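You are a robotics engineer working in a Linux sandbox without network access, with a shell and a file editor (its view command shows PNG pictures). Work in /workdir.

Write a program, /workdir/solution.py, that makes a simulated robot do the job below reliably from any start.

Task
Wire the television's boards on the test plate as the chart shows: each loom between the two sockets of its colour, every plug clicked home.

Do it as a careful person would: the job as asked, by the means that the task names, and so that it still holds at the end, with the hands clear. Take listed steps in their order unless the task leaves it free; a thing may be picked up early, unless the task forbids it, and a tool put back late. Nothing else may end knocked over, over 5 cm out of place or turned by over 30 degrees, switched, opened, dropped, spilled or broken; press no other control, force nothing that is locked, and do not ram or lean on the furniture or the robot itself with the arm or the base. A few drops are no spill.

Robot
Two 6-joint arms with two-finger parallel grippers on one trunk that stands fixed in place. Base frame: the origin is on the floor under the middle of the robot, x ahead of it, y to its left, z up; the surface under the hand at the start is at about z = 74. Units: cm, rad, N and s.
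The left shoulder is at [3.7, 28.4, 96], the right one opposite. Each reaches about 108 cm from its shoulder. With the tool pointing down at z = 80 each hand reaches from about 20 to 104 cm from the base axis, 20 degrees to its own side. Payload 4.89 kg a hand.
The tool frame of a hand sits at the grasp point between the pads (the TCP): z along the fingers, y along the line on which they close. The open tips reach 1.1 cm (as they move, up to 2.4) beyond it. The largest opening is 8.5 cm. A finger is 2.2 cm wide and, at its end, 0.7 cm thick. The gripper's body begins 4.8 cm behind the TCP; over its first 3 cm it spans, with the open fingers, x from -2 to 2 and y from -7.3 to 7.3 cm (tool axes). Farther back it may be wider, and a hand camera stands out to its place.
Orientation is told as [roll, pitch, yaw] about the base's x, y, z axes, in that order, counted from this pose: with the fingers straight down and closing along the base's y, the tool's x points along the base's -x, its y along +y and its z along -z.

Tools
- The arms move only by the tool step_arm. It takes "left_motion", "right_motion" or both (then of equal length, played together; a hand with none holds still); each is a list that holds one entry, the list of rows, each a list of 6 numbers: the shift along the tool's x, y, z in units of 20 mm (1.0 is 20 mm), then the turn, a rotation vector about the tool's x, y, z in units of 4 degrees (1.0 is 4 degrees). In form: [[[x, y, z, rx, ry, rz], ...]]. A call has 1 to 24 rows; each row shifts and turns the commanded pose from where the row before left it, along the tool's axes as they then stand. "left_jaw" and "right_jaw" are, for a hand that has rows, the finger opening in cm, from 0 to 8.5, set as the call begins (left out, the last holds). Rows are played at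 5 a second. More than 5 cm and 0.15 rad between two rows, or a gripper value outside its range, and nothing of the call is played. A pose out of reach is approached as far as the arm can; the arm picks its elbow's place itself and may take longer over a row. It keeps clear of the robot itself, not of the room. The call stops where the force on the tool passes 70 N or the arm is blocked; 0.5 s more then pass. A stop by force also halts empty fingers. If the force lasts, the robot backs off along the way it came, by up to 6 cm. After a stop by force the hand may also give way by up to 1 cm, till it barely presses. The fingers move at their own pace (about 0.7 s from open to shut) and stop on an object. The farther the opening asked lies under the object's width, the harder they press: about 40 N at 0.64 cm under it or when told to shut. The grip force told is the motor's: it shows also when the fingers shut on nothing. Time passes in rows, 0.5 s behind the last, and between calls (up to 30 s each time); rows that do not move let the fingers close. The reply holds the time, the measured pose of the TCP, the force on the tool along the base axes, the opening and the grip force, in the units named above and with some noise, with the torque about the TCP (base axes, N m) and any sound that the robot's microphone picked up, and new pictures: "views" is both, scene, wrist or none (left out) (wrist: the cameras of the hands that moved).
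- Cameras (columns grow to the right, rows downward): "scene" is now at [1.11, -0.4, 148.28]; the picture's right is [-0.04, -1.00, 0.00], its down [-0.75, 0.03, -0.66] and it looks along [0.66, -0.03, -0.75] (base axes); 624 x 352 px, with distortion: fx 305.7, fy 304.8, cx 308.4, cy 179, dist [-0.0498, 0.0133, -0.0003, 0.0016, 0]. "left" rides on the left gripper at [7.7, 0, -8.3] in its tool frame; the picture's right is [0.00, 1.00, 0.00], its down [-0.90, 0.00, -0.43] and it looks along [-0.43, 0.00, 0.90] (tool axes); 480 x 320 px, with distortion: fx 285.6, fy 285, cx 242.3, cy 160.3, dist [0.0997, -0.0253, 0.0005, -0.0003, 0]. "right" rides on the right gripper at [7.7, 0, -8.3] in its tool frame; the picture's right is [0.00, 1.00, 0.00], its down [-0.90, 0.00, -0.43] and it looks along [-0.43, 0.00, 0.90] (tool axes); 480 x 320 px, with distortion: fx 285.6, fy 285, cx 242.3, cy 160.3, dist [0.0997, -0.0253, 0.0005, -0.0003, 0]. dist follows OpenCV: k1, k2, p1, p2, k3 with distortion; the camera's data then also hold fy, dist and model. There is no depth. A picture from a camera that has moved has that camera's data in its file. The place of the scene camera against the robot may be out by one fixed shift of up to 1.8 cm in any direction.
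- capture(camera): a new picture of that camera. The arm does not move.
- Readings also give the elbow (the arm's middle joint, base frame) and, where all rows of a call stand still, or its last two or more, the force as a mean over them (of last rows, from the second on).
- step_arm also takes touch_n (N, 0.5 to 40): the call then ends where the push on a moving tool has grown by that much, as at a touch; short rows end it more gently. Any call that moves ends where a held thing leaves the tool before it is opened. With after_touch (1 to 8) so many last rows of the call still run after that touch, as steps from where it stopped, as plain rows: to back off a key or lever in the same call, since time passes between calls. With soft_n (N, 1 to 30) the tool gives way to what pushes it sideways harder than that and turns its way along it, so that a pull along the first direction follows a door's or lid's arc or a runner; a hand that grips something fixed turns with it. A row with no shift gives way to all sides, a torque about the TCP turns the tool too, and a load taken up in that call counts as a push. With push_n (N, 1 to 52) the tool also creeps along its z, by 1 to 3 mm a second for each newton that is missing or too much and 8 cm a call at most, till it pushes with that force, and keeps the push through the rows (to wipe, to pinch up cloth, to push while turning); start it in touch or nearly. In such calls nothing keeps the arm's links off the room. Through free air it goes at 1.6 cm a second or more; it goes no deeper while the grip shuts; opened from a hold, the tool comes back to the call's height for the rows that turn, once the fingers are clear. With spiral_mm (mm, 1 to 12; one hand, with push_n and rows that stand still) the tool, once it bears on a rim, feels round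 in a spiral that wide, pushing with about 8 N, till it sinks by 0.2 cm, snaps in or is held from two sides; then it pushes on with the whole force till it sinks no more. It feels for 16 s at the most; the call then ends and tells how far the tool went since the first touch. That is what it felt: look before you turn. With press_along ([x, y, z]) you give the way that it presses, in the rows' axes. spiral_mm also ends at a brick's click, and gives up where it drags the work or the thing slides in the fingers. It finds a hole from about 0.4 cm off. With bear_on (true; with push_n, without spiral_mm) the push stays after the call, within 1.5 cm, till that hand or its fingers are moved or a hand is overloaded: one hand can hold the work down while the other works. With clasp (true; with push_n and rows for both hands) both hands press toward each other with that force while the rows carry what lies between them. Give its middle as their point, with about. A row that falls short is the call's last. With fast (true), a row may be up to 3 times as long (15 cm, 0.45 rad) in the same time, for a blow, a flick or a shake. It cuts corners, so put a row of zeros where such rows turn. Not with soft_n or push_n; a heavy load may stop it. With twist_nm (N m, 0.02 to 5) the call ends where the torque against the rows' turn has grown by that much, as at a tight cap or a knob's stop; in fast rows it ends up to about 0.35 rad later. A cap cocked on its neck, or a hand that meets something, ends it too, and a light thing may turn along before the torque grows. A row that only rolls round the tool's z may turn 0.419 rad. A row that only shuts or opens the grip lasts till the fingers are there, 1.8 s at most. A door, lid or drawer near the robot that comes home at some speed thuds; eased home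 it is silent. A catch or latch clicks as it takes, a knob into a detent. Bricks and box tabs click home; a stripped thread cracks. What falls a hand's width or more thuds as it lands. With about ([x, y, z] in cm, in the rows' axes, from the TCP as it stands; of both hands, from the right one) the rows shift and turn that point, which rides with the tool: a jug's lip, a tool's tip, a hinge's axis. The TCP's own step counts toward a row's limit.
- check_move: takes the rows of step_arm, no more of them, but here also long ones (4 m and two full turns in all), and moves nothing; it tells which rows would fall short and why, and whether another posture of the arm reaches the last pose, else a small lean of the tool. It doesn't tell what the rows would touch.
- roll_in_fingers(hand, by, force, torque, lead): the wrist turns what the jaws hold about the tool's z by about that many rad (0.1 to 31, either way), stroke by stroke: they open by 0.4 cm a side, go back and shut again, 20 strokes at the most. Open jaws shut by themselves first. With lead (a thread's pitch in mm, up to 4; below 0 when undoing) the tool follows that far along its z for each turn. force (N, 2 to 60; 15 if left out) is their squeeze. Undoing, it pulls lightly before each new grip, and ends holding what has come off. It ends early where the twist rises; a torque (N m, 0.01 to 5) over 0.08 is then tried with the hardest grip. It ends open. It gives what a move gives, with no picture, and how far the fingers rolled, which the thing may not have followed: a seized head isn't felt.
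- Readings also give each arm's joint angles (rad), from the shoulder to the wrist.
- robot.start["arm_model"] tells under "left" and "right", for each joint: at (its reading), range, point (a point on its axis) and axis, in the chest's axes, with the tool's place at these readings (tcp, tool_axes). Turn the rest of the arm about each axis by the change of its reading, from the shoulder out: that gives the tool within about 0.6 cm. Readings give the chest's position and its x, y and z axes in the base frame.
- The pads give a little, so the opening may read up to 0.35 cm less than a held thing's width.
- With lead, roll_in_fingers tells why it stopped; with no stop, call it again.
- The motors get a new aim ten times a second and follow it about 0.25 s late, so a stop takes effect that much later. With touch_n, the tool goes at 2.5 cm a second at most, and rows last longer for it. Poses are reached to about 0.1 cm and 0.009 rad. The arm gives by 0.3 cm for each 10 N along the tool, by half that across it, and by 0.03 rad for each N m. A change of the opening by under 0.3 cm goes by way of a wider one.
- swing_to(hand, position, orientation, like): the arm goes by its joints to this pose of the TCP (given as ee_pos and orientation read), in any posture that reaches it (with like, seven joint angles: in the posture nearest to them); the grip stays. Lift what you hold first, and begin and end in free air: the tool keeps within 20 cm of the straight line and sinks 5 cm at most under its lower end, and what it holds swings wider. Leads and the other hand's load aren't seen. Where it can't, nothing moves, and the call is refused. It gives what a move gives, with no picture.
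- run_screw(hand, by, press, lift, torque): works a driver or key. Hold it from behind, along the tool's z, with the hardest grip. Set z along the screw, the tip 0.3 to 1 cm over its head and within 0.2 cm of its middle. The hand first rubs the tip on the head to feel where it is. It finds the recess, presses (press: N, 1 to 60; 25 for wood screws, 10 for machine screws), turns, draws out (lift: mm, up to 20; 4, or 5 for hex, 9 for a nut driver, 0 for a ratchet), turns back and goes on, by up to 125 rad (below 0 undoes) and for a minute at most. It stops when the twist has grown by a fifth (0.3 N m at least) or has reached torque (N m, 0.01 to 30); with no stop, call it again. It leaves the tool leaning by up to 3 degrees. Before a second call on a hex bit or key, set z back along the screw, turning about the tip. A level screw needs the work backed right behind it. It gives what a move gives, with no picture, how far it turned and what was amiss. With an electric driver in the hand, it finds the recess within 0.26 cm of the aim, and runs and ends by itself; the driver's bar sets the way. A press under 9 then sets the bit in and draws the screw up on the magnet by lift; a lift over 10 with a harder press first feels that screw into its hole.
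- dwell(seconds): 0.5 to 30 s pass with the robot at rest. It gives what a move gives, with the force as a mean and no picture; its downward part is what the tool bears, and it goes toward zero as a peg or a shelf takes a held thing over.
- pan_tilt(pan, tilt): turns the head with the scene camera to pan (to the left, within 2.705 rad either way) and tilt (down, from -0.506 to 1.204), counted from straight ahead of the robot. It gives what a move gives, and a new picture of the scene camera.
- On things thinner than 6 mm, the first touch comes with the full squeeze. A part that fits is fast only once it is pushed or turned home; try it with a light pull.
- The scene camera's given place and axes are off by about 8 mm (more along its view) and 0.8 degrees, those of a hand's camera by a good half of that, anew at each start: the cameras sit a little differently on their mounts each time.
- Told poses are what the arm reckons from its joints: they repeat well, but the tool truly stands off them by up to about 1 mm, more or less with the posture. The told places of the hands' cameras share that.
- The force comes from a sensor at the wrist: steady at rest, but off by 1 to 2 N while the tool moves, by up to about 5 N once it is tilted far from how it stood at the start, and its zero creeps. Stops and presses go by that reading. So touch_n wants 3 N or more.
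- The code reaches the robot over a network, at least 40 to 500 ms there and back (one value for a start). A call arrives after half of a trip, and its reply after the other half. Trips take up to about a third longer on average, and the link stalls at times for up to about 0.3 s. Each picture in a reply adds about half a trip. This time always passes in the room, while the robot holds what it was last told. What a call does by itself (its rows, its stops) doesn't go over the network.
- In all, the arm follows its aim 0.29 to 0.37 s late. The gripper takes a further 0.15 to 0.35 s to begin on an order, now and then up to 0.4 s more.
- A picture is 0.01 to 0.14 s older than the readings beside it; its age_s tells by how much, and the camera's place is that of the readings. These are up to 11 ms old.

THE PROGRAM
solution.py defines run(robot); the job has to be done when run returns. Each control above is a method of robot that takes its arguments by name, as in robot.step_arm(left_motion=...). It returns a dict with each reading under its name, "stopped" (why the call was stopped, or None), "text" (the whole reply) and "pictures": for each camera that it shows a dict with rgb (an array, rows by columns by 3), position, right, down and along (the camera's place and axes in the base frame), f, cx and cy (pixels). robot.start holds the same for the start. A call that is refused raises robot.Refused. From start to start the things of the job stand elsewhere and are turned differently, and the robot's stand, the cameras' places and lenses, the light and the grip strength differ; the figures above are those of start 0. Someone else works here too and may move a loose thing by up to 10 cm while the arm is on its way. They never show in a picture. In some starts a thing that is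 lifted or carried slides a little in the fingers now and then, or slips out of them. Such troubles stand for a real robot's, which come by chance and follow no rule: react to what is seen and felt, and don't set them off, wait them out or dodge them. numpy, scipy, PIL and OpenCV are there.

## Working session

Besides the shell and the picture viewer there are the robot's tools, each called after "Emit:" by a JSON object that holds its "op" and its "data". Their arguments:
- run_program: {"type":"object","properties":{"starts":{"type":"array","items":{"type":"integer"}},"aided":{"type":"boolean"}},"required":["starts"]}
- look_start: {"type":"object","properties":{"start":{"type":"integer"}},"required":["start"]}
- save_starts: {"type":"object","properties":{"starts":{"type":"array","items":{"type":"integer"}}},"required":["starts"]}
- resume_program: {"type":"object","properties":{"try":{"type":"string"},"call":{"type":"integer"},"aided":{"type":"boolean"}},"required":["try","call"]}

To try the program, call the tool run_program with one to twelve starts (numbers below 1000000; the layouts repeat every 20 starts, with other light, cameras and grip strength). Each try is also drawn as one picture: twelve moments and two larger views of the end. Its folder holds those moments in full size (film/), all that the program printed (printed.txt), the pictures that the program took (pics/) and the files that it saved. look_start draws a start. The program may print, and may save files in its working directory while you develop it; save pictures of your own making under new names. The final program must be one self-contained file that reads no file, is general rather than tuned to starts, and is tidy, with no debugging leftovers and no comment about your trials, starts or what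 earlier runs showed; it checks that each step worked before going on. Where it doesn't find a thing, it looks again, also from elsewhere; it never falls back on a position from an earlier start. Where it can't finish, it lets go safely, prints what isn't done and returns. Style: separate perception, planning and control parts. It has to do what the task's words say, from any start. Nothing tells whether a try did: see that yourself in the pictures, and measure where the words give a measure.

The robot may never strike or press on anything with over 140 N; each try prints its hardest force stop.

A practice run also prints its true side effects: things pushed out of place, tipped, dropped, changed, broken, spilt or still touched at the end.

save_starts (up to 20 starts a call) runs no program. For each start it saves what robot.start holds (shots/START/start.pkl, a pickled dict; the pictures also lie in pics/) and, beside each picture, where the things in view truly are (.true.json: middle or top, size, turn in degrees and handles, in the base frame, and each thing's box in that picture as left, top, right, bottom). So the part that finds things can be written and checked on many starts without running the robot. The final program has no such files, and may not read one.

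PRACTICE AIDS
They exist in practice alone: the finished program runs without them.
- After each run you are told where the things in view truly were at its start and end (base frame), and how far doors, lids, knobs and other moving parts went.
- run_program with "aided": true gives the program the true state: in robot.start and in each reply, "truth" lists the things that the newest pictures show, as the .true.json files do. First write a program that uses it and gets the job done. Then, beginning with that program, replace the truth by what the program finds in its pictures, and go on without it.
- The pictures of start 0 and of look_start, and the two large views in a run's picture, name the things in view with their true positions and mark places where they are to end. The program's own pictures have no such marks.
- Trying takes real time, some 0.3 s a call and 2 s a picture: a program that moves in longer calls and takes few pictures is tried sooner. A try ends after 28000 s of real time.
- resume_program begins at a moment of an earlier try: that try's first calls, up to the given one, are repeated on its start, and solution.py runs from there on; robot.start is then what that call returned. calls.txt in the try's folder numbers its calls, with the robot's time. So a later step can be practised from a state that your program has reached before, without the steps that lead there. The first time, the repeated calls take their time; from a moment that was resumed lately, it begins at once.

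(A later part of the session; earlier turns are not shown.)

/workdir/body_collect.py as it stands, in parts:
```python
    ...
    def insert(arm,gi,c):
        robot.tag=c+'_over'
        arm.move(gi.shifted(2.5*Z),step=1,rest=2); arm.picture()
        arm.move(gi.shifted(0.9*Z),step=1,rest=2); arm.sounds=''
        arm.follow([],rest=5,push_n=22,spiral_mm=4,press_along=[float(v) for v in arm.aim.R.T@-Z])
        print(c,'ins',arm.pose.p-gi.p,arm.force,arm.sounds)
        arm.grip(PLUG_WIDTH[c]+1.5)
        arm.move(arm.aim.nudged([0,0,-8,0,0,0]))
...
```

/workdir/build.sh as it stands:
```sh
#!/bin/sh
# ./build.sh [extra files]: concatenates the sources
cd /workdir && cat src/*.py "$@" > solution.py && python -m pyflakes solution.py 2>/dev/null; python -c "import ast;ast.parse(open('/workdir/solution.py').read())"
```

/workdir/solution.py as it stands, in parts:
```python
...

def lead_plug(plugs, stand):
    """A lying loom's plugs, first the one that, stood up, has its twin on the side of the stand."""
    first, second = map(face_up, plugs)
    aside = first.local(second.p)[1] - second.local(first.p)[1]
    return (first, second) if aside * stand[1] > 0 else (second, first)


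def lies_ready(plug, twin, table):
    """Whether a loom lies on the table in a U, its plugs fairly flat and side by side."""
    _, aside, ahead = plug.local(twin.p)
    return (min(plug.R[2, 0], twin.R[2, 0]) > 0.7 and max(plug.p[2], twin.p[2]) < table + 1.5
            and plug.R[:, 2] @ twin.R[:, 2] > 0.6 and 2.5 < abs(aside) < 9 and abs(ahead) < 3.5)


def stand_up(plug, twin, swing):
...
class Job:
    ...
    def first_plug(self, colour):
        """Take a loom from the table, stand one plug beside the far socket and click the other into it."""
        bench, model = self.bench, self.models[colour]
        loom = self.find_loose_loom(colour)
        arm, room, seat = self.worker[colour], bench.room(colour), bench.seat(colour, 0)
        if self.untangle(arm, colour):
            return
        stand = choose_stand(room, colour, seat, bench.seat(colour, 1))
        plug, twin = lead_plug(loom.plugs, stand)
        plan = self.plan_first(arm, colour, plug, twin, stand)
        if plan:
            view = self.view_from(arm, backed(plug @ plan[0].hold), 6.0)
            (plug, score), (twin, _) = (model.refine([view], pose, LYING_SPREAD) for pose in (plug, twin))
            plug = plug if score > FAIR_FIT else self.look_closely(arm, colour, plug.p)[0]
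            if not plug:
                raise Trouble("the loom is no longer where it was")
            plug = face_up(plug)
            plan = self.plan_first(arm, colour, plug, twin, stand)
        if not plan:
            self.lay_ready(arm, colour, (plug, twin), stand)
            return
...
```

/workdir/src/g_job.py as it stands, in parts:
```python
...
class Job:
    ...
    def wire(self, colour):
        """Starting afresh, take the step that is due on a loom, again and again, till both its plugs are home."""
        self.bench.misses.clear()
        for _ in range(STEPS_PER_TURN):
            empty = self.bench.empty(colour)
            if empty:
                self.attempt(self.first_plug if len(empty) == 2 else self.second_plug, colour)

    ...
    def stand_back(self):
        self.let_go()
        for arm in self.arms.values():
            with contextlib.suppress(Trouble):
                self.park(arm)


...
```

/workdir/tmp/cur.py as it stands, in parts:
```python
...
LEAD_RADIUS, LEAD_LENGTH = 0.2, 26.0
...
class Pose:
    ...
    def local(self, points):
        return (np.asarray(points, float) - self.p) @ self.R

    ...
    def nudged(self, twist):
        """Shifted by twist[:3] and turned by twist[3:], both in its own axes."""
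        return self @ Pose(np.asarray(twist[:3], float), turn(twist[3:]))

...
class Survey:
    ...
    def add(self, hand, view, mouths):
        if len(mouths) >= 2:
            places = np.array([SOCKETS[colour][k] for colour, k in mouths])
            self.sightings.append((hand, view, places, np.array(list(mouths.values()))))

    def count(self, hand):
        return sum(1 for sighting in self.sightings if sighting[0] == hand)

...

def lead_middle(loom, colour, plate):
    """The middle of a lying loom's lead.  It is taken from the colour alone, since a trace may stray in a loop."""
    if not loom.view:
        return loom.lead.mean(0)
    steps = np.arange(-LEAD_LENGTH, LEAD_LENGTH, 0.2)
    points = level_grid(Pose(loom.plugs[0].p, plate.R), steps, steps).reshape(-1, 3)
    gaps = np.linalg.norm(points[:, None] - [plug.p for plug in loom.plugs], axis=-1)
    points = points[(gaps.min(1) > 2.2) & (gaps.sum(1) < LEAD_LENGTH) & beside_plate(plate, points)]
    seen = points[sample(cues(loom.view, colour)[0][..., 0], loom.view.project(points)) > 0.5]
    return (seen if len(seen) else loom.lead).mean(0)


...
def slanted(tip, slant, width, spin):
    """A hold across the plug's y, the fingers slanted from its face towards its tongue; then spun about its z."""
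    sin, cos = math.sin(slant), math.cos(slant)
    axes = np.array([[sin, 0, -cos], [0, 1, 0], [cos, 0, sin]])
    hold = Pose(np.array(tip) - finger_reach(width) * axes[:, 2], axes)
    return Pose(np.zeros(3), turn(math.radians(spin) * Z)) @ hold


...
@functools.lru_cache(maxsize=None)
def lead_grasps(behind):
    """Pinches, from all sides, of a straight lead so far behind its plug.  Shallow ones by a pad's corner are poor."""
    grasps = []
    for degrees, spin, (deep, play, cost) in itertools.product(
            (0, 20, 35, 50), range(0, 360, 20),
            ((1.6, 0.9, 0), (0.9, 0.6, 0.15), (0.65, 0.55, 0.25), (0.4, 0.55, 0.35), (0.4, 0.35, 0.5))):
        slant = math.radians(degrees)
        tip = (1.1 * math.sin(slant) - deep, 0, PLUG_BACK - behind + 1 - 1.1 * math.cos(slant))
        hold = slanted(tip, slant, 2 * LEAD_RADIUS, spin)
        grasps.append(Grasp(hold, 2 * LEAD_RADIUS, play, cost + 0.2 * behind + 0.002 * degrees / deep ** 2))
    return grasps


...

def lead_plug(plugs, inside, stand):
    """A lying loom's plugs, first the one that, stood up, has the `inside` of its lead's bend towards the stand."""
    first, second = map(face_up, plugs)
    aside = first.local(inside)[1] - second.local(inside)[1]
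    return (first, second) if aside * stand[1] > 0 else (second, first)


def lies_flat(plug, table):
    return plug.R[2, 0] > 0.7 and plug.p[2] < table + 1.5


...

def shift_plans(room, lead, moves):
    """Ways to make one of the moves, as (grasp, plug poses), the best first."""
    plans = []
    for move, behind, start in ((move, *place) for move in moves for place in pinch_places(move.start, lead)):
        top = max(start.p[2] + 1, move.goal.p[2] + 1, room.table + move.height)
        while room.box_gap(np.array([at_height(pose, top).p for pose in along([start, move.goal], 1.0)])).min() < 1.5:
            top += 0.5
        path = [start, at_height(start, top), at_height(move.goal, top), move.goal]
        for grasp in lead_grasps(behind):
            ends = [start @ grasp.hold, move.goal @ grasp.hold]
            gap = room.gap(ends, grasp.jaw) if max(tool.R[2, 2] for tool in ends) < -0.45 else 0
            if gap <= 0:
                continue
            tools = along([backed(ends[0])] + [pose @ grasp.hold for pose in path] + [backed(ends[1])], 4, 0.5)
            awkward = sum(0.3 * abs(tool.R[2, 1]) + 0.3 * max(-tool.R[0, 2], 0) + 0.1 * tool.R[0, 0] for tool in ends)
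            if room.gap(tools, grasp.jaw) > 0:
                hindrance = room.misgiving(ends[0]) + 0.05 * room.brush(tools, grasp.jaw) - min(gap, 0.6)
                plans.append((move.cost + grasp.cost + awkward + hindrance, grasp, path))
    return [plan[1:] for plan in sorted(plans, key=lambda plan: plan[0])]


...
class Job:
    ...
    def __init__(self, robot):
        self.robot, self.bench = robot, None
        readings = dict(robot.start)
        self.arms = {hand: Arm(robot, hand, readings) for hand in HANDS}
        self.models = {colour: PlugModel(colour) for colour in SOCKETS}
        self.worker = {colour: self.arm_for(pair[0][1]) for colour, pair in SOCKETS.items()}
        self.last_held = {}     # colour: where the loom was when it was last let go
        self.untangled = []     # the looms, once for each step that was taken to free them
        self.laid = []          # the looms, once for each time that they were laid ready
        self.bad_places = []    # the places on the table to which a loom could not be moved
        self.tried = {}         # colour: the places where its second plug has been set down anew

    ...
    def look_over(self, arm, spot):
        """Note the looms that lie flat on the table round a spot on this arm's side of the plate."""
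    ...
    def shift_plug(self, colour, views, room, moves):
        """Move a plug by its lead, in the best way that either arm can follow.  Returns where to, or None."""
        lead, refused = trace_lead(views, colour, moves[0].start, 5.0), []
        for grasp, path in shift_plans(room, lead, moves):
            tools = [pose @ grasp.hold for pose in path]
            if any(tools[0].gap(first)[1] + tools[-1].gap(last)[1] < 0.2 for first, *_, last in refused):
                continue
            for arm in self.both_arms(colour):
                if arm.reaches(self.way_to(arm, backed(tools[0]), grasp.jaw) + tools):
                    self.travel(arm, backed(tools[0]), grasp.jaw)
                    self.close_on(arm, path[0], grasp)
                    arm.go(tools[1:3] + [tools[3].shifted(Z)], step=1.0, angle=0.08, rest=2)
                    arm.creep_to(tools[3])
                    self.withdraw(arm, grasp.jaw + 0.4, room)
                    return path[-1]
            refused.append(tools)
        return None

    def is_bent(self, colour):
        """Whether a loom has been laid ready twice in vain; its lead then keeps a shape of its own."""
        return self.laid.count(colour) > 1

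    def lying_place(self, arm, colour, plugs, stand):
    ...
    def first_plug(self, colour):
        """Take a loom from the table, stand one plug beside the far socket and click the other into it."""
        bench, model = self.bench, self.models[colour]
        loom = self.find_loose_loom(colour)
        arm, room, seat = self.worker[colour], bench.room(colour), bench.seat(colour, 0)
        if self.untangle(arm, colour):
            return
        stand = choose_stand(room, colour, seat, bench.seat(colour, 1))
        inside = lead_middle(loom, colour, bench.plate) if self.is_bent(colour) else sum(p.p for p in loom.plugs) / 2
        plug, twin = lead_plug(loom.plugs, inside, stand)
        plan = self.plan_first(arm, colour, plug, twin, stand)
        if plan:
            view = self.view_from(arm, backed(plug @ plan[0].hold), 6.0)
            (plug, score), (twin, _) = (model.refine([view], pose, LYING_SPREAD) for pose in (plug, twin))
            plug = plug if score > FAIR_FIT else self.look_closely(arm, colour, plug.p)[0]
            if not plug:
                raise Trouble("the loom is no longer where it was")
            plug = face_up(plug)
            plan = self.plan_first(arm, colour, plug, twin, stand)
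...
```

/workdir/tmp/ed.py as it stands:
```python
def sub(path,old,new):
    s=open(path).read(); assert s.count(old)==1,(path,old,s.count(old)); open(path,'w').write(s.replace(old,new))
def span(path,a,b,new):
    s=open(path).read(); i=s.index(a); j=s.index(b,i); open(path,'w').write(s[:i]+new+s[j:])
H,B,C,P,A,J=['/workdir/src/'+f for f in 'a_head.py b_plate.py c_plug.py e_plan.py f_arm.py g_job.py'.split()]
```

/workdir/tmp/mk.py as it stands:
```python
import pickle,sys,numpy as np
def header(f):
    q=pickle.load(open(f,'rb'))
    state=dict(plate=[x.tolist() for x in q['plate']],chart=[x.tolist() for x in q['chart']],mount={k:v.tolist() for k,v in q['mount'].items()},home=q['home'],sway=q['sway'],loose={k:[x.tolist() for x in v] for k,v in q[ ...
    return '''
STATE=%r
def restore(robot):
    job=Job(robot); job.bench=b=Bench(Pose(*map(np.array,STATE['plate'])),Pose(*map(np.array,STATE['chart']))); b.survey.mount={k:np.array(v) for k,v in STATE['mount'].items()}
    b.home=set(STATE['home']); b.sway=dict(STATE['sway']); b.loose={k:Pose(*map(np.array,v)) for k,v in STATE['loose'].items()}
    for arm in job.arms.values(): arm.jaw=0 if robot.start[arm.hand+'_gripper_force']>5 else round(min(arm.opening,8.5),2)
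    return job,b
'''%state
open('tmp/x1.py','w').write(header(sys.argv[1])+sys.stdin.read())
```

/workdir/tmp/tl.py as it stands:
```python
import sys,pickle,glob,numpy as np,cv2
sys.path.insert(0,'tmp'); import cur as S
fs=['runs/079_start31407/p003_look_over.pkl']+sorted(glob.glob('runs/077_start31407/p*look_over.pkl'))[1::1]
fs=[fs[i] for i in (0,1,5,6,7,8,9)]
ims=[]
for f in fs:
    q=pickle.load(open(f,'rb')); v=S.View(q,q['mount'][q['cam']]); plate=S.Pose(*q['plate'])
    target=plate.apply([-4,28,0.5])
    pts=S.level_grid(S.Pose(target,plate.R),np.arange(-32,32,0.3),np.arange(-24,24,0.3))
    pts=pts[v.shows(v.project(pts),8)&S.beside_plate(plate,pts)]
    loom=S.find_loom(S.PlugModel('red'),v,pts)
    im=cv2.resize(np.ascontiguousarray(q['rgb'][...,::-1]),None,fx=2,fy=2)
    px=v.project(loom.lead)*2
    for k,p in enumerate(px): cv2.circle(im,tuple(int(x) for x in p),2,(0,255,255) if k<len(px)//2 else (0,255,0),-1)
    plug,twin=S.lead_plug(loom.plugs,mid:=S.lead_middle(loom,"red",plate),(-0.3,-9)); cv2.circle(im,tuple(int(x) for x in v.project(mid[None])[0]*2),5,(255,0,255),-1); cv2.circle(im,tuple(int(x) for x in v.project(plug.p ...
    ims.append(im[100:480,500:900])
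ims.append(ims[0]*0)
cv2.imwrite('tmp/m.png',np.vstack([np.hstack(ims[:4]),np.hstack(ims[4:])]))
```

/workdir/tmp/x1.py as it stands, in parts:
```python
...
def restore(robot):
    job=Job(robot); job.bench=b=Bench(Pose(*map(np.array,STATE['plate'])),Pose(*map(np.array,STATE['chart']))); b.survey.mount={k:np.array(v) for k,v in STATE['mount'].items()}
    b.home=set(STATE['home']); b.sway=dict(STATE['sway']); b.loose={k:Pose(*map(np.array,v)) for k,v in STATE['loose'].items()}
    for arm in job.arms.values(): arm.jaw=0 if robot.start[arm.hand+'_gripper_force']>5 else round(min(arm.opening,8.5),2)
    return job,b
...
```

View /workdir/tmp/m.png

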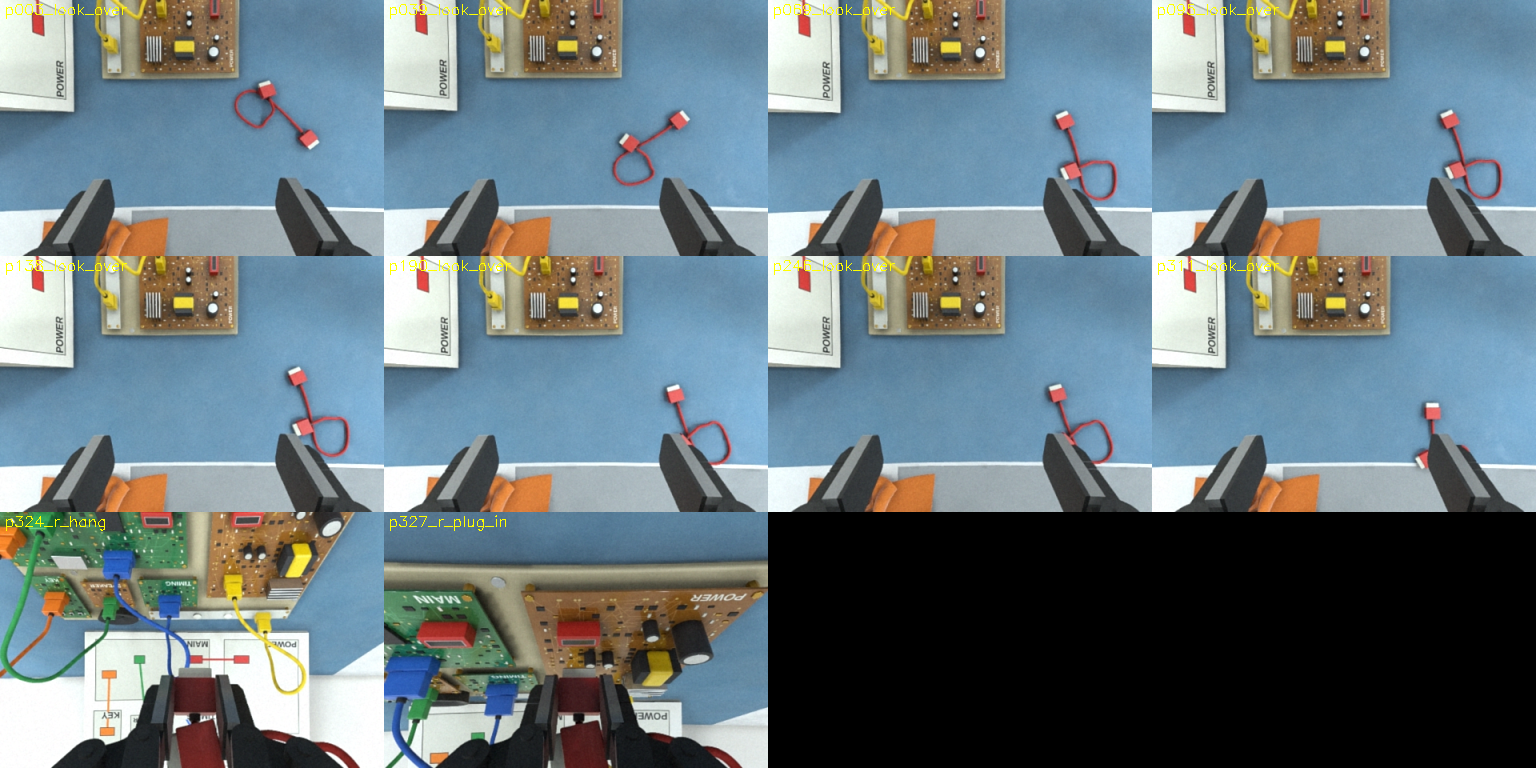

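```bash
cd /workdir; python3 - <<'E'
import sys; sys.path.insert(0,'tmp')
from ed import *
span(P,"def lead_plug(","def lies_flat(",'''def lead_plug(plugs, stand):
    """A lying loom's plugs, first the one that, stood up, has its twin on the side of the stand."""
    first, second = map(face_up, plugs)
    aside = first.local(second.p)[1] - second.local(first.p)[1]
    return (first, second) if aside * stand[1] > 0 else (second, first)


def lies_in_loop(plug, twin, lead_middle):
    """Whether a lead crosses itself: its plugs are near, point apart, and have its middle on their outer sides."""
    inner, lead_side = (plug.local(point)[1] - twin.local(point)[1] for point in ((plug.p + twin.p) / 2, lead_middle))
    return math.dist(plug.p, twin.p) < 14 and plug.R[:, 2] @ twin.R[:, 2] < 0.6 and inner * lead_side < 0


'''.replace('lead_middle','middle'))
sub(J,'''        inside = lead_middle(loom, colour, bench.plate) if self.is_bent(colour) else sum(p.p for p in loom.plugs) / 2
        plug, twin = lead_plug(loom.plugs, inside, stand)
''','''        plug, twin = lead_plug(loom.plugs, stand)
        if lies_in_loop(plug, twin, lead_middle(loom, colour, bench.plate)):
            plug, twin = twin, plug
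            self.looped.add(colour)
''')
sub(J,'''        """Whether a loom has been laid ready twice in vain; its lead then keeps a shape of its own."""
        return self.laid.count(colour) > 1
''','''        """Whether a loom's lead seems to keep a shape of its own, so that it cannot be laid in a U."""
        return colour in self.looped or self.laid.count(colour) > 1
''')
sub(J,'''        self.bad_places = [] ''','''        self.looped = set()     # the looms that have been seen to lie in a loop
        self.bad_places = [] ''')
sub(P,'''def lead_grasps(behind):
    """Pinches, from all sides, of a straight lead so far behind its plug.  Shallow ones by a pad's corner are poor."""
''','''def lead_grasps(behind, roll):
    """Pinches, from all sides, of a straight lead so far behind its plug.  Shallow ones by a pad's corner are poor."""
''')
sub(P,"hold = slanted(tip, slant, 2 * LEAD_RADIUS, spin)\n","hold = slanted(tip, slant, 2 * LEAD_RADIUS, spin).nudged([0, 0, 0, 0, 0, roll])\n")
sub(P,'''def shift_plans(room, lead, moves):
    """Ways to make one of the moves, as (grasp, plug poses), the best first."""''','''def shift_plans(room, lead, moves, roll):
    """Ways to make one of the moves with the hand so rolled about its z, as (grasp, plug poses), the best first."""''')
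sub(P,"lead_grasps(behind):\n            ends","lead_grasps(behind, roll):\n            ends")
sub(J,"for grasp, path in shift_plans(room, lead, moves):","for grasp, path in (plan for roll in (0, math.pi) for plan in shift_plans(room, lead, moves, roll)):")
E
./build.sh; cp solution.py tmp/cur.py; awk 'length>120' solution.py
python3 - <<'E'
import re
s=open('/workdir/tmp/tl.py').read()
s=s.replace('S.lead_plug(loom.plugs,mid:=S.lead_middle(loom,"red",plate),(-0.3,-9))','S.lead_plug(loom.plugs,(-0.3,-9)); mid=S.lead_middle(loom,"red",plate); print(f,S.lies_in_loop(plug,twin,mid))')
s=s.replace("ims=[]\n","ims=[]; fs+=sorted(glob.glob('runs/083_start31407/p*look_over.pkl'))[1:3]\n").replace("cv2.imwrite","#")
open('/workdir/tmp/tl2.py','w').write(s)
E
python3 tmp/tl2.py; grep "check:" runs/083_start31407/log.txt | sed -n 1,16p | cut -c1-200
```

```text
runs/079_start31407/p003_look_over.pkl True
runs/077_start31407/p025_look_over.pkl True
runs/077_start31407/p091_look_over.pkl True
runs/077_start31407/p122_look_over.pkl True
runs/077_start31407/p147_look_over.pkl True
runs/077_start31407/p168_look_over.pkl True
runs/077_start31407/p188_look_over.pkl True
runs/083_start31407/p039_look_over.pkl True
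runs/083_start31407/p069_look_over.pkl True
      [70] check: left hand would fall short: row 1, 2, 3, 4, 5 (row 1: joint 6 at its end (1 is at the shoulder); short by 6.6 cm and 0.384 rad; another posture of the arm reach
      [71] check: left hand would fall short: row 1, 2, 3, 4, 5 (row 1: joint 6 at its end (1 is at the shoulder); short by 6.6 cm and 0.384 rad; another posture of the arm reach
      [72] check: left hand would fall short: row 1, 2, 3, 4, 5 (row 1: joint 6 at its end (1 is at the shoulder); short by 6.6 cm and 0.384 rad; another posture of the arm reach
      [73] check: left hand would fall short: row 1, 2, 3, 4, 5 (row 1: joint 6 at its end (1 is at the shoulder); short by 6.6 cm and 0.384 rad; another posture of the arm reach
      [74] check: left hand would fall short: row 1, 2, 3, 4, 5 (row 1: joint 6 at its end (1 is at the shoulder); short by 6.6 cm and 0.384 rad; another posture of the arm reach
      [82] check: left hand would fall short: row 1, 2, 3, 4 (row 1: joint 6 at its end (1 is at the shoulder); short by 0.7 cm and 0.436 rad; another posture of the arm reaches 
      [85] check: right hand would fall short: row 1, 2, 3, 4, 5 (row 1: joint 6 at its end (1 is at the shoulder); short by 14.2 cm and 0.436 rad; another posture of the arm rea
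      [86] check: left hand would fall short: row 4, 5 (row 4: joint 6 at its end (1 is at the shoulder); short by 5.6 cm and 1.326 rad; another posture of the arm reaches the la
      [87] check: right hand would fall short: row 1, 2, 3, 4, 5 (row 1: joint 6 at its end (1 is at the shoulder); short by 14.4 cm and 0.454 rad; another posture of the arm rea
      [88] check: left hand would fall short: row 4, 5 (row 4: joint 6 at its end (1 is at the shoulder); short by 5.0 cm and 1.309 rad; another posture of the arm reaches the la
      [89] check: right hand would fall short: row 1, 2, 3, 4, 5 (row 1: joint 6 at its end (1 is at the shoulder); short by 14.1 cm and 0.436 rad; another posture of the arm rea
      [90] check: left hand would fall short: row 4, 5 (row 4: joint 6 at its end (1 is at the shoulder); short by 4.7 cm and 1.326 rad; another posture of the arm reaches the la
      [91] check: right hand would fall short: row 1, 2, 3, 4, 5 (row 1: joint 6 at its end (1 is at the shoulder); short by 13.2 cm and 0.419 rad; no clear posture reaches the l
      [96] check: left hand would fall short: row 1, 2, 3, 4, 5 (row 1: joint 6 at its end (1 is at the shoulder); short by 7.0 cm and 0.401 rad; another posture of the arm reach
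      [97] check: left hand would fall short: row 1, 2, 3, 4, 5 (row 1: joint 6 at its end (1 is at the shoulder); short by 7.0 cm and 0.401 rad; another posture of the arm reach
      [98] check: left hand would fall short: row 1, 2, 3, 4, 5 (row 1: joint 6 at its end (1 is at the shoulder); short by 7.0 cm and 0.401 rad; another posture of the arm reach
```

```bash
cd /workdir; head -3 runs/083_start31407/calls.txt; wc -l runs/083_start31407/calls.txt; sed -n '345,352p' runs/083_start31407/calls.txt; python3 tmp/mk.py runs/083_start31407/p069_look_over.pkl <<'E'
STEPS_PER_TURN=6
def _run(robot):
    job,b=restore(robot); job.wire('red'); job.stand_back()
E
./build.sh dev.py tmp/x1.py
```

```text
1 1.6 s step_arm
2 5.0 s step_arm
3 6.0 s step_arm
638 runs/083_start31407/calls.txt
345 660.5 s capture
346 660.6 s check_move
347 665.1 s step_arm
348 665.2 s capture
349 665.3 s check_move
350 670.8 s step_arm
351 672.1 s step_arm
352 672.2 s capture
```

Emit:
{"op": "resume_program", "data": {"try": "083_start31407", "call": 348, "aided": true}}

```text
start 31407: the program ran to its end; ended at 844 s after 111 calls; force stops 0; side effects: none; picture: runs/084_start31407/film.png
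truly, at the start (base frame, cm): red loom middle [62.4, 31.9, 74.3]; red plug middle [61.9, 23.4, 74.5], turned -63.0 degrees; red plug middle [66.4, 24.4, 74.5], turned -126.0 degrees; yellow loom middle [80.8, 31.2, 74.3]; yellow plug middle [76.4, 23.9, 74.5], turned 43.0 degrees; yellow plug middle [80.8, 22.6, 74.5], turned 91.0 degrees; blue loom middle [80.0, -35.5, 74.3]; blue plug middle [75.3, -28.4, 74.5], turned 102.0 degrees; blue plug middle [79.6, -26.9, 74.5], turned 120.0 degrees; green loom middle [63.5, -21.9, 74.3]; green plug middle [57.5, -15.8, 74.5], turned -43.0 degrees; green plug middle [61.5, -13.6, 74.5], turned -75.0 degrees; orange loom middle [91.9, -33.6, 74.3]; orange plug middle [92.6, -25.0, 74.5], turned -9.0 degrees; orange plug middle [96.9, -26.6, 74.5], turned -136.0 degrees
truly, at the end (base frame, cm): red loom middle [71.4, 2.8, 85.2]; red plug middle [71.0, 7.0, 77.3], turned -179.0 degrees; red plug middle [71.0, -1.5, 77.2], turned -180.0 degrees; yellow loom middle [83.4, 11.5, 84.6]; yellow plug middle [79.7, 7.0, 77.2], turned -179.0 degrees; yellow plug middle [87.9, 13.0, 77.2], turned -179.0 degrees; blue loom middle [79.4, -1.8, 84.4]; blue plug middle [83.5, -1.5, 77.3], turned -180.0 degrees; blue plug middle [76.0, -6.5, 77.2], turned -180.0 degrees; green loom middle [77.9, -12.2, 84.6]; green plug middle [71.0, -11.5, 77.3], turned -180.0 degrees; green plug middle [84.0, -10.0, 77.2], turned 179.0 degrees; orange loom middle [78.5, -18.5, 84.9]; orange plug middle [73.5, -16.8, 77.2], turned 180.0 degrees; orange plug middle [83.0, -17.0, 77.2], turned 180.0 degrees
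```

```bash
cd /workdir; cp final_v9.py solution.py; d=runs/084_start31407; grep -v "check:" $d/log.txt | cut -c1-200 | head -60; grep -c check: $d/log.txt
```

```text
[0] first_plug red
[4] untangle left red
   untangle -> False
   plan_first P([-22.78 35.14 0.50] a[0.93 0.37 0] n[0 0 1.00]) twin [0 8.50 -2.41] (-0.3, -9.0) None
[9] lay_ready left red [P([-22.78 35.14 0.50] a[0.93 0.37 0] n[0 0 1.00]) P([-21.83 26.36 0.50] a[0.37 -0.93 0] n[0 0 1.00])] [-0.30 -9.00]
[10] look_closely left red [55.56 33.99 74.47]
   look_closely -> [P([-22.61 35.32 0.50] a[0.92 0.38 0] n[0 0 1.00]) [. .]]
   truth [[-22.54 35.34 0.53] y23 t86, [-21.78 26.54 0.53] y-96 t90]
[16] shift_plug 2
[30] close_on left P([-22.61 35.32 0.50] a[0.92 0.38 0] n[0 0 1.00]) G(slant0 at[-0.40 0 -2.75] play0.55 c0.61)
      [32] ["stopped in row 6 (left hand): the force on the tool changed by as much as was asked; the commanded pose now lies on the row's line, as far along as the tool got"]
      [33] ["stopped in row 2 (left hand): the force on the tool changed by as much as was asked; the commanded pose now lies on the row's line, as far along as the tool got"]
   opening 0.39 off [0.01 -0.02 0.34]
   shift_plug -> P([-27.03 24.27 0.50] a[0.37 -0.93 0] n[0 0 1.00])
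   truth [[-25.69 25.16 0.63] y-46 t85, [-20.70 24.03 0.53] y-72 t90]
[39] first_plug red
[43] untangle left red
   untangle -> False
   plan_first P([-25.82 24.97 0.50] a[0.72 -0.69 0] n[0 0 1.00]) twin [0 -2.71 4.43] (-0.3, -9.0) None
[48] lay_ready left red [P([-25.82 24.97 0.50] a[0.72 -0.69 0] n[0 0 1.00]) P([-20.75 23.85 0.50] a[0.05 -1.00 0] n[0 0 1.00])] [-0.30 -9.00]
[49] look_closely left red [52.57 23.81 74.47]
   look_closely -> [P([-25.71 25.14 0.50] a[0.68 -0.74 0] n[0 0 1.00]) [. .]]
   truth [[-25.69 25.16 0.63] y-46 t85, [-20.70 24.03 0.53] y-72 t90]
[55] shift_plug 2
[57] close_on left P([-25.71 25.14 0.50] a[0.68 -0.74 0] n[0 0 1.00]) G(slant0 at[-0.40 0 -2.75] play0.55 c0.61)
   opening 0.31 off [0.04 0.01 0.05]
   shift_plug -> P([-26.34 23.59 0.50] a[0.05 -1.00 0] n[0 0 1.00])
   truth [[-24.80 23.95 0.63] y-64 t85, [-20.31 21.33 0.53] y-90 t90]
[65] first_plug red
[68] untangle left red
   untangle -> False
   plan_first P([-24.89 23.75 0.50] a[0.46 -0.89 0] n[0 0 1.00]) twin [0 -2.88 4.40] (-0.3, -9.0) swing 0 top 23
   plan_first P([-24.84 23.83 0.50] a[0.44 -0.90 0] n[0 0 1.00]) twin [0 -2.97 4.20] (-0.3, -9.0) swing 0 top 23
[74] close_on left P([-24.84 23.83 0.50] a[0.44 -0.90 0] n[0 0 1.00]) G(slant55 at[0.40 0 0.04] play0.65 c0.12)
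   opening 2.41 off [-0.01 0.07 0.04]
   hang [0.09 -2.00 -14.10] [[-7.90 3.07 19.33] y-179 t4, [-7.81 1.07 5.23] y166 t15]
[82] plug_in left red 0 G(slant55 at[0.40 0 0.04] play0.65 c0.12)
   refine 0.67 by [0 -0.01 -0.02] [1.00 0 0] P([-7.47 7.88 5.84] a[0 -0.01 -1.00] n[-1.00 0 0]) truth [[-7.48 7.87 5.83] y-179 t4]
   press (4,) True went [-0.08 0 -1.03] force [2.10 1.40 -0.50] opening 2.41
   truth [[-7.58 8.07 3.33] y-179 t4, [-7.51 1.07 4.03] y167 t5]
[88] second_plug red
[88] look_closely left red [70.72 -2.07 78.02]
   look_closely -> [P([-7.50 1.04 4.02] a[-0.08 0.08 -0.99] n[0.96 -0.26 -0.10]) [. .]]
   truth [[-7.48 8.07 3.33] y-179 t3, [-7.41 1.07 4.03] y167 t6]
   refine 0.74 by [0.03 0 0.03] [0 4.00 -1.00] P([-7.47 1.03 3.99] a[-0.02 0.06 -1.00] n[0.97 -0.24 -0.03]) truth [[-7.41 1.07 4.03] y167 t6]
[98] close_on left P([-7.47 1.03 3.99] a[-0.02 0.06 -1.00] n[-0.97 0.24 0.03]) G(slant62 at[0.25 0 0.01] play0.65 c0.06)
   opening 2.41 off [-0.02 0.01 -0.02]
[102] plug_in left red 1 G(slant62 at[0.25 0 0.01] play0.65 c0.06)
   refine 0.67 by [0 -0.05 -0.12] [1.00 0 0] P([-7.51 -0.53 6.03] a[0 -0.01 -1.00] n[-1.00 0 0]) truth [[-7.42 -0.43 5.93] y180 t3]
   press (4,) True went [-0.13 -0.01 -0.97] force [1.60 1.40 1.20] opening 2.41
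   truth [[-7.48 8.07 3.33] y-179 t2, [-7.52 -0.43 3.23] y-179 t1]
   way_out 2 [-5.31 -0.11 2.39] tool z [0.51 0.02 -0.86]
[109] let_go
real time 247 s
20
```

View /workdir/runs/084_start31407/film.png

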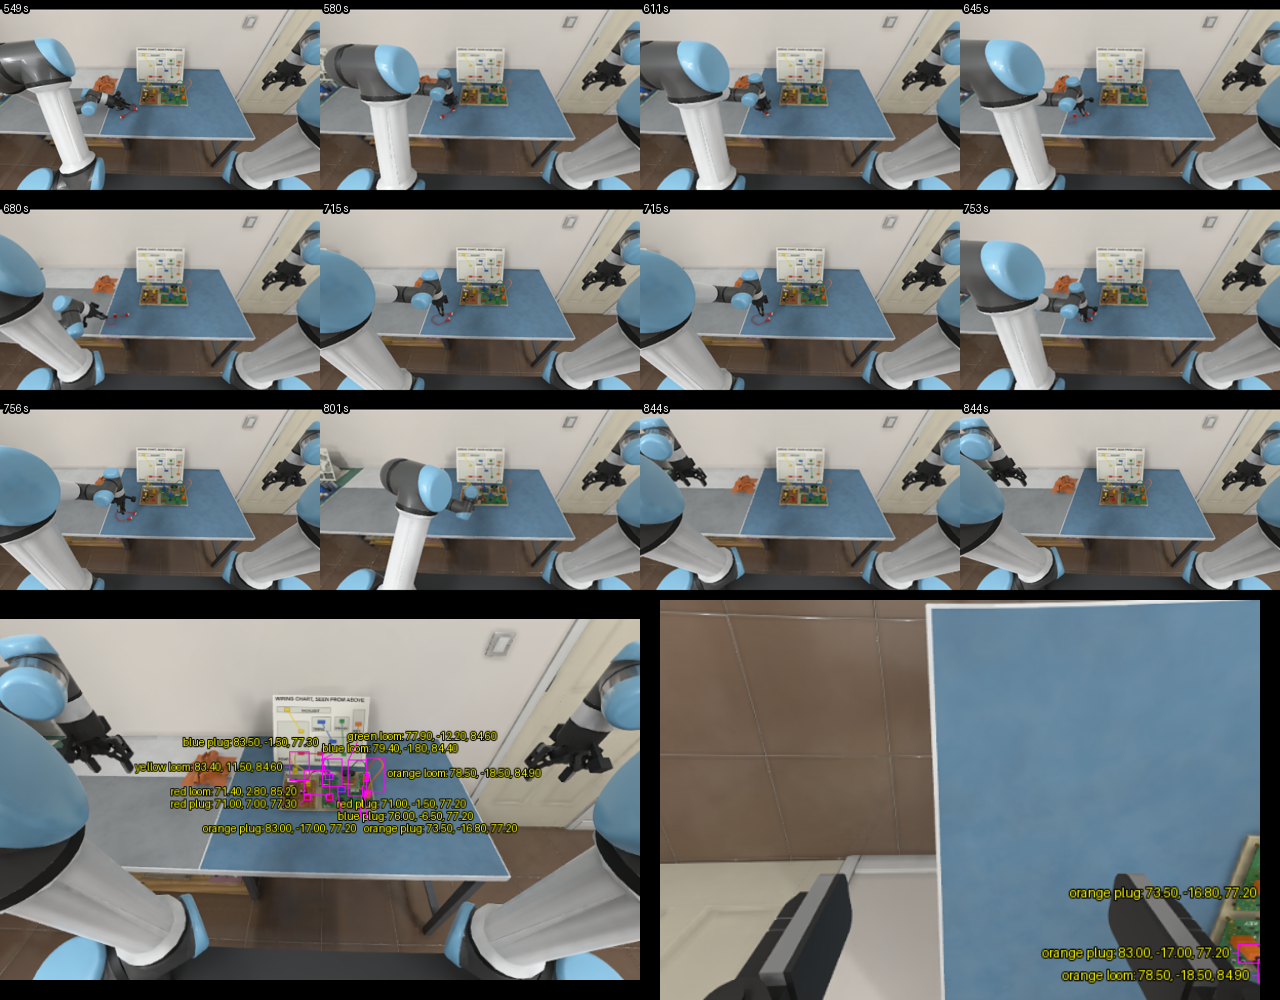

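```bash
cd /workdir; ./build.sh; cp solution.py final_v10.py; rm -rf src_v10; cp -r src src_v10; diff final_v9.py final_v10.py; awk 'length>120' solution.py
```

```text
712a713,724
> def lead_middle(loom, colour, plate):
>     """The middle of a lying loom's lead.  It is taken from the colour alone, since a trace may stray in a loop."""
>     if not loom.view:
>         return loom.lead.mean(0)
>     steps = np.arange(-LEAD_LENGTH, LEAD_LENGTH, 0.2)
>     points = level_grid(Pose(loom.plugs[0].p, plate.R), steps, steps).reshape(-1, 3)
>     gaps = np.linalg.norm(points[:, None] - [plug.p for plug in loom.plugs], axis=-1)
>     points = points[(gaps.min(1) > 2.2) & (gaps.sum(1) < LEAD_LENGTH) & beside_plate(plate, points)]
>     seen = points[sample(cues(loom.view, colour)[0][..., 0], loom.view.project(points)) > 0.5]
>     return (seen if len(seen) else loom.lead).mean(0)
> 
> 
971c983
< def lead_grasps(behind):
---
> def lead_grasps(behind, roll):
979c991
<         hold = slanted(tip, slant, 2 * LEAD_RADIUS, spin)
---
>         hold = slanted(tip, slant, 2 * LEAD_RADIUS, spin).nudged([0, 0, 0, 0, 0, roll])
1062a1075,1084
> def lies_in_loop(plug, twin, middle):
>     """Whether a lead crosses itself: its plugs are near, point apart, and have its middle on their outer sides."""
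>     inner, lead_side = (plug.local(point)[1] - twin.local(point)[1] for point in ((plug.p + twin.p) / 2, middle))
>     return math.dist(plug.p, twin.p) < 14 and plug.R[:, 2] @ twin.R[:, 2] < 0.6 and inner * lead_side < 0
> 
> 
> def lies_flat(plug, table):
>     return plug.R[2, 0] > 0.7 and plug.p[2] < table + 1.5
> 
> 
1066c1088
<     return (min(plug.R[2, 0], twin.R[2, 0]) > 0.7 and max(plug.p[2], twin.p[2]) < table + 1.5
---
>     return (lies_flat(plug, table) and lies_flat(twin, table)
1135,1136c1157,1158
< def shift_plans(room, lead, moves):
<     """Ways to make one of the moves, as (grasp, plug poses), the best first."""
---
> def shift_plans(room, lead, moves, roll):
>     """Ways to make one of the moves with the hand so rolled about its z, as (grasp, plug poses), the best first."""
1143c1165
<         for grasp in lead_grasps(behind):
---
>         for grasp in lead_grasps(behind, roll):
1205c1227
<     if lies_ready(plug, plug.shifted(aside * plug.R[:, 1]), room.table):
---
>     if lies_flat(plug, room.table):
1207c1229
<     if lies_ready(twin, twin.shifted(aside * twin.R[:, 1]), room.table):
---
>     if lies_flat(twin, room.table):
1433a1456,1458
>         self.laid = []          # the looms, once for each time that they were laid ready
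>         self.looped = set()     # the looms that have been seen to lie in a loop
>         self.bad_places = []    # the places on the table to which a loom could not be moved
1638c1663
<         """Move a plug by its lead, in the best way that either arm can follow.  Returns where to."""
---
>         """Move a plug by its lead, in the best way that either arm can follow.  Returns where to, or None."""
1640c1665
<         for grasp, path in shift_plans(room, lead, moves):
---
>         for grasp, path in (plan for roll in (0, math.pi) for plan in shift_plans(room, lead, moves, roll)):
1653c1678
<         raise Trouble("the plug lies where neither it nor its lead can be taken")
---
>         return None
1655,1656c1680,1685
<     def lay_ready(self, arm, colour, plugs, stand):
<         """Move a loom that cannot be taken as it lies, plug by plug, to a free place on the table."""
---
>     def is_bent(self, colour):
>         """Whether a loom's lead seems to keep a shape of its own, so that it cannot be laid in a U."""
>         return colour in self.looped or self.laid.count(colour) > 1
> 
>     def lying_place(self, arm, colour, plugs, stand):
>         """Poses on the table from which a loom can be taken, for the plugs that have to be moved there."""
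1658,1661c1687,1689
<         room = bench.room(colour)
<         for goals, (grasp, rise) in lying_places(room, bench.plate, colour, *plugs, stand):
<             due = [k for k in (0, 1) if not plugs[k].near(goals[k], 0.6, 0.2)]
<             if not due or any(goals[0].near(place, 3, 0.2) for place in refused):
---
>         for goals, (grasp, rise) in lying_places(bench.room(colour), bench.plate, colour, *plugs, stand):
>             due = {k: goal for k, goal in enumerate(goals) if not plugs[k].near(goal, 0.6, 0.2)}
>             if not due or any(goals[0].near(place, 3, 0.2) for place in refused + self.bad_places):
1666c1694
<                 break
---
>                 return goals[0], due
1668,1671c1696,1703
<         else:
<             raise Trouble("there is no free place to take the loom from")
<         plugs = list(plugs)
<         for k in sorted(due, key=lambda k: -np.linalg.norm(goals[k].p - plugs[1 - k].p)):
---
>         raise Trouble("there is no free place to take the loom from")
> 
>     def lay_ready(self, arm, colour, plugs, stand):
>         """Move a loom that cannot be taken as it lies to a free place: plug by plug or, if it is bent, by one plug."""
>         room, plugs, bent = self.bench.room(colour), list(plugs), self.is_bent(colour)
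>         place, goals = self.lying_place(arm, colour, plugs, stand)
>         self.laid.append(colour)
>         for k in sorted(goals, key=lambda k: k if bent else -np.linalg.norm(goals[k].p - plugs[1 - k].p)):
1679c1711,1716
<             plugs[k] = self.shift_plug(colour, views, room.plus([plug_box(colour, plugs[1 - k])]), moves)
---
>             moved = self.shift_plug(colour, views, room.plus([plug_box(colour, plugs[1 - k])]), moves)
>             if not moved:
>                 self.bad_places.append(place)
>             elif bent:
>                 return
>             plugs[k] = moved or plug
1706c1743
<         if not lies_ready(plug, twin, room.table):
---
>         if not (lies_flat(plug, room.table) if self.is_bent(colour) else lies_ready(plug, twin, room.table)):
1727a1765,1767
>         if lies_in_loop(plug, twin, lead_middle(loom, colour, bench.plate)):
>             plug, twin = twin, plug
>             self.looped.add(colour)
1772,1773c1812,1816
<         self.bench.loose[colour] = self.shift_plug(colour, views, room.plus(arches=own_lead), moves)
<         tried.append(self.bench.loose[colour].p)
---
>         moved = self.shift_plug(colour, views, room.plus(arches=own_lead), moves)
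>         if not moved:
>             raise Trouble("the plug lies where neither it nor its lead can be taken")
>         self.bench.loose[colour] = moved
>         tried.append(moved.p)
```

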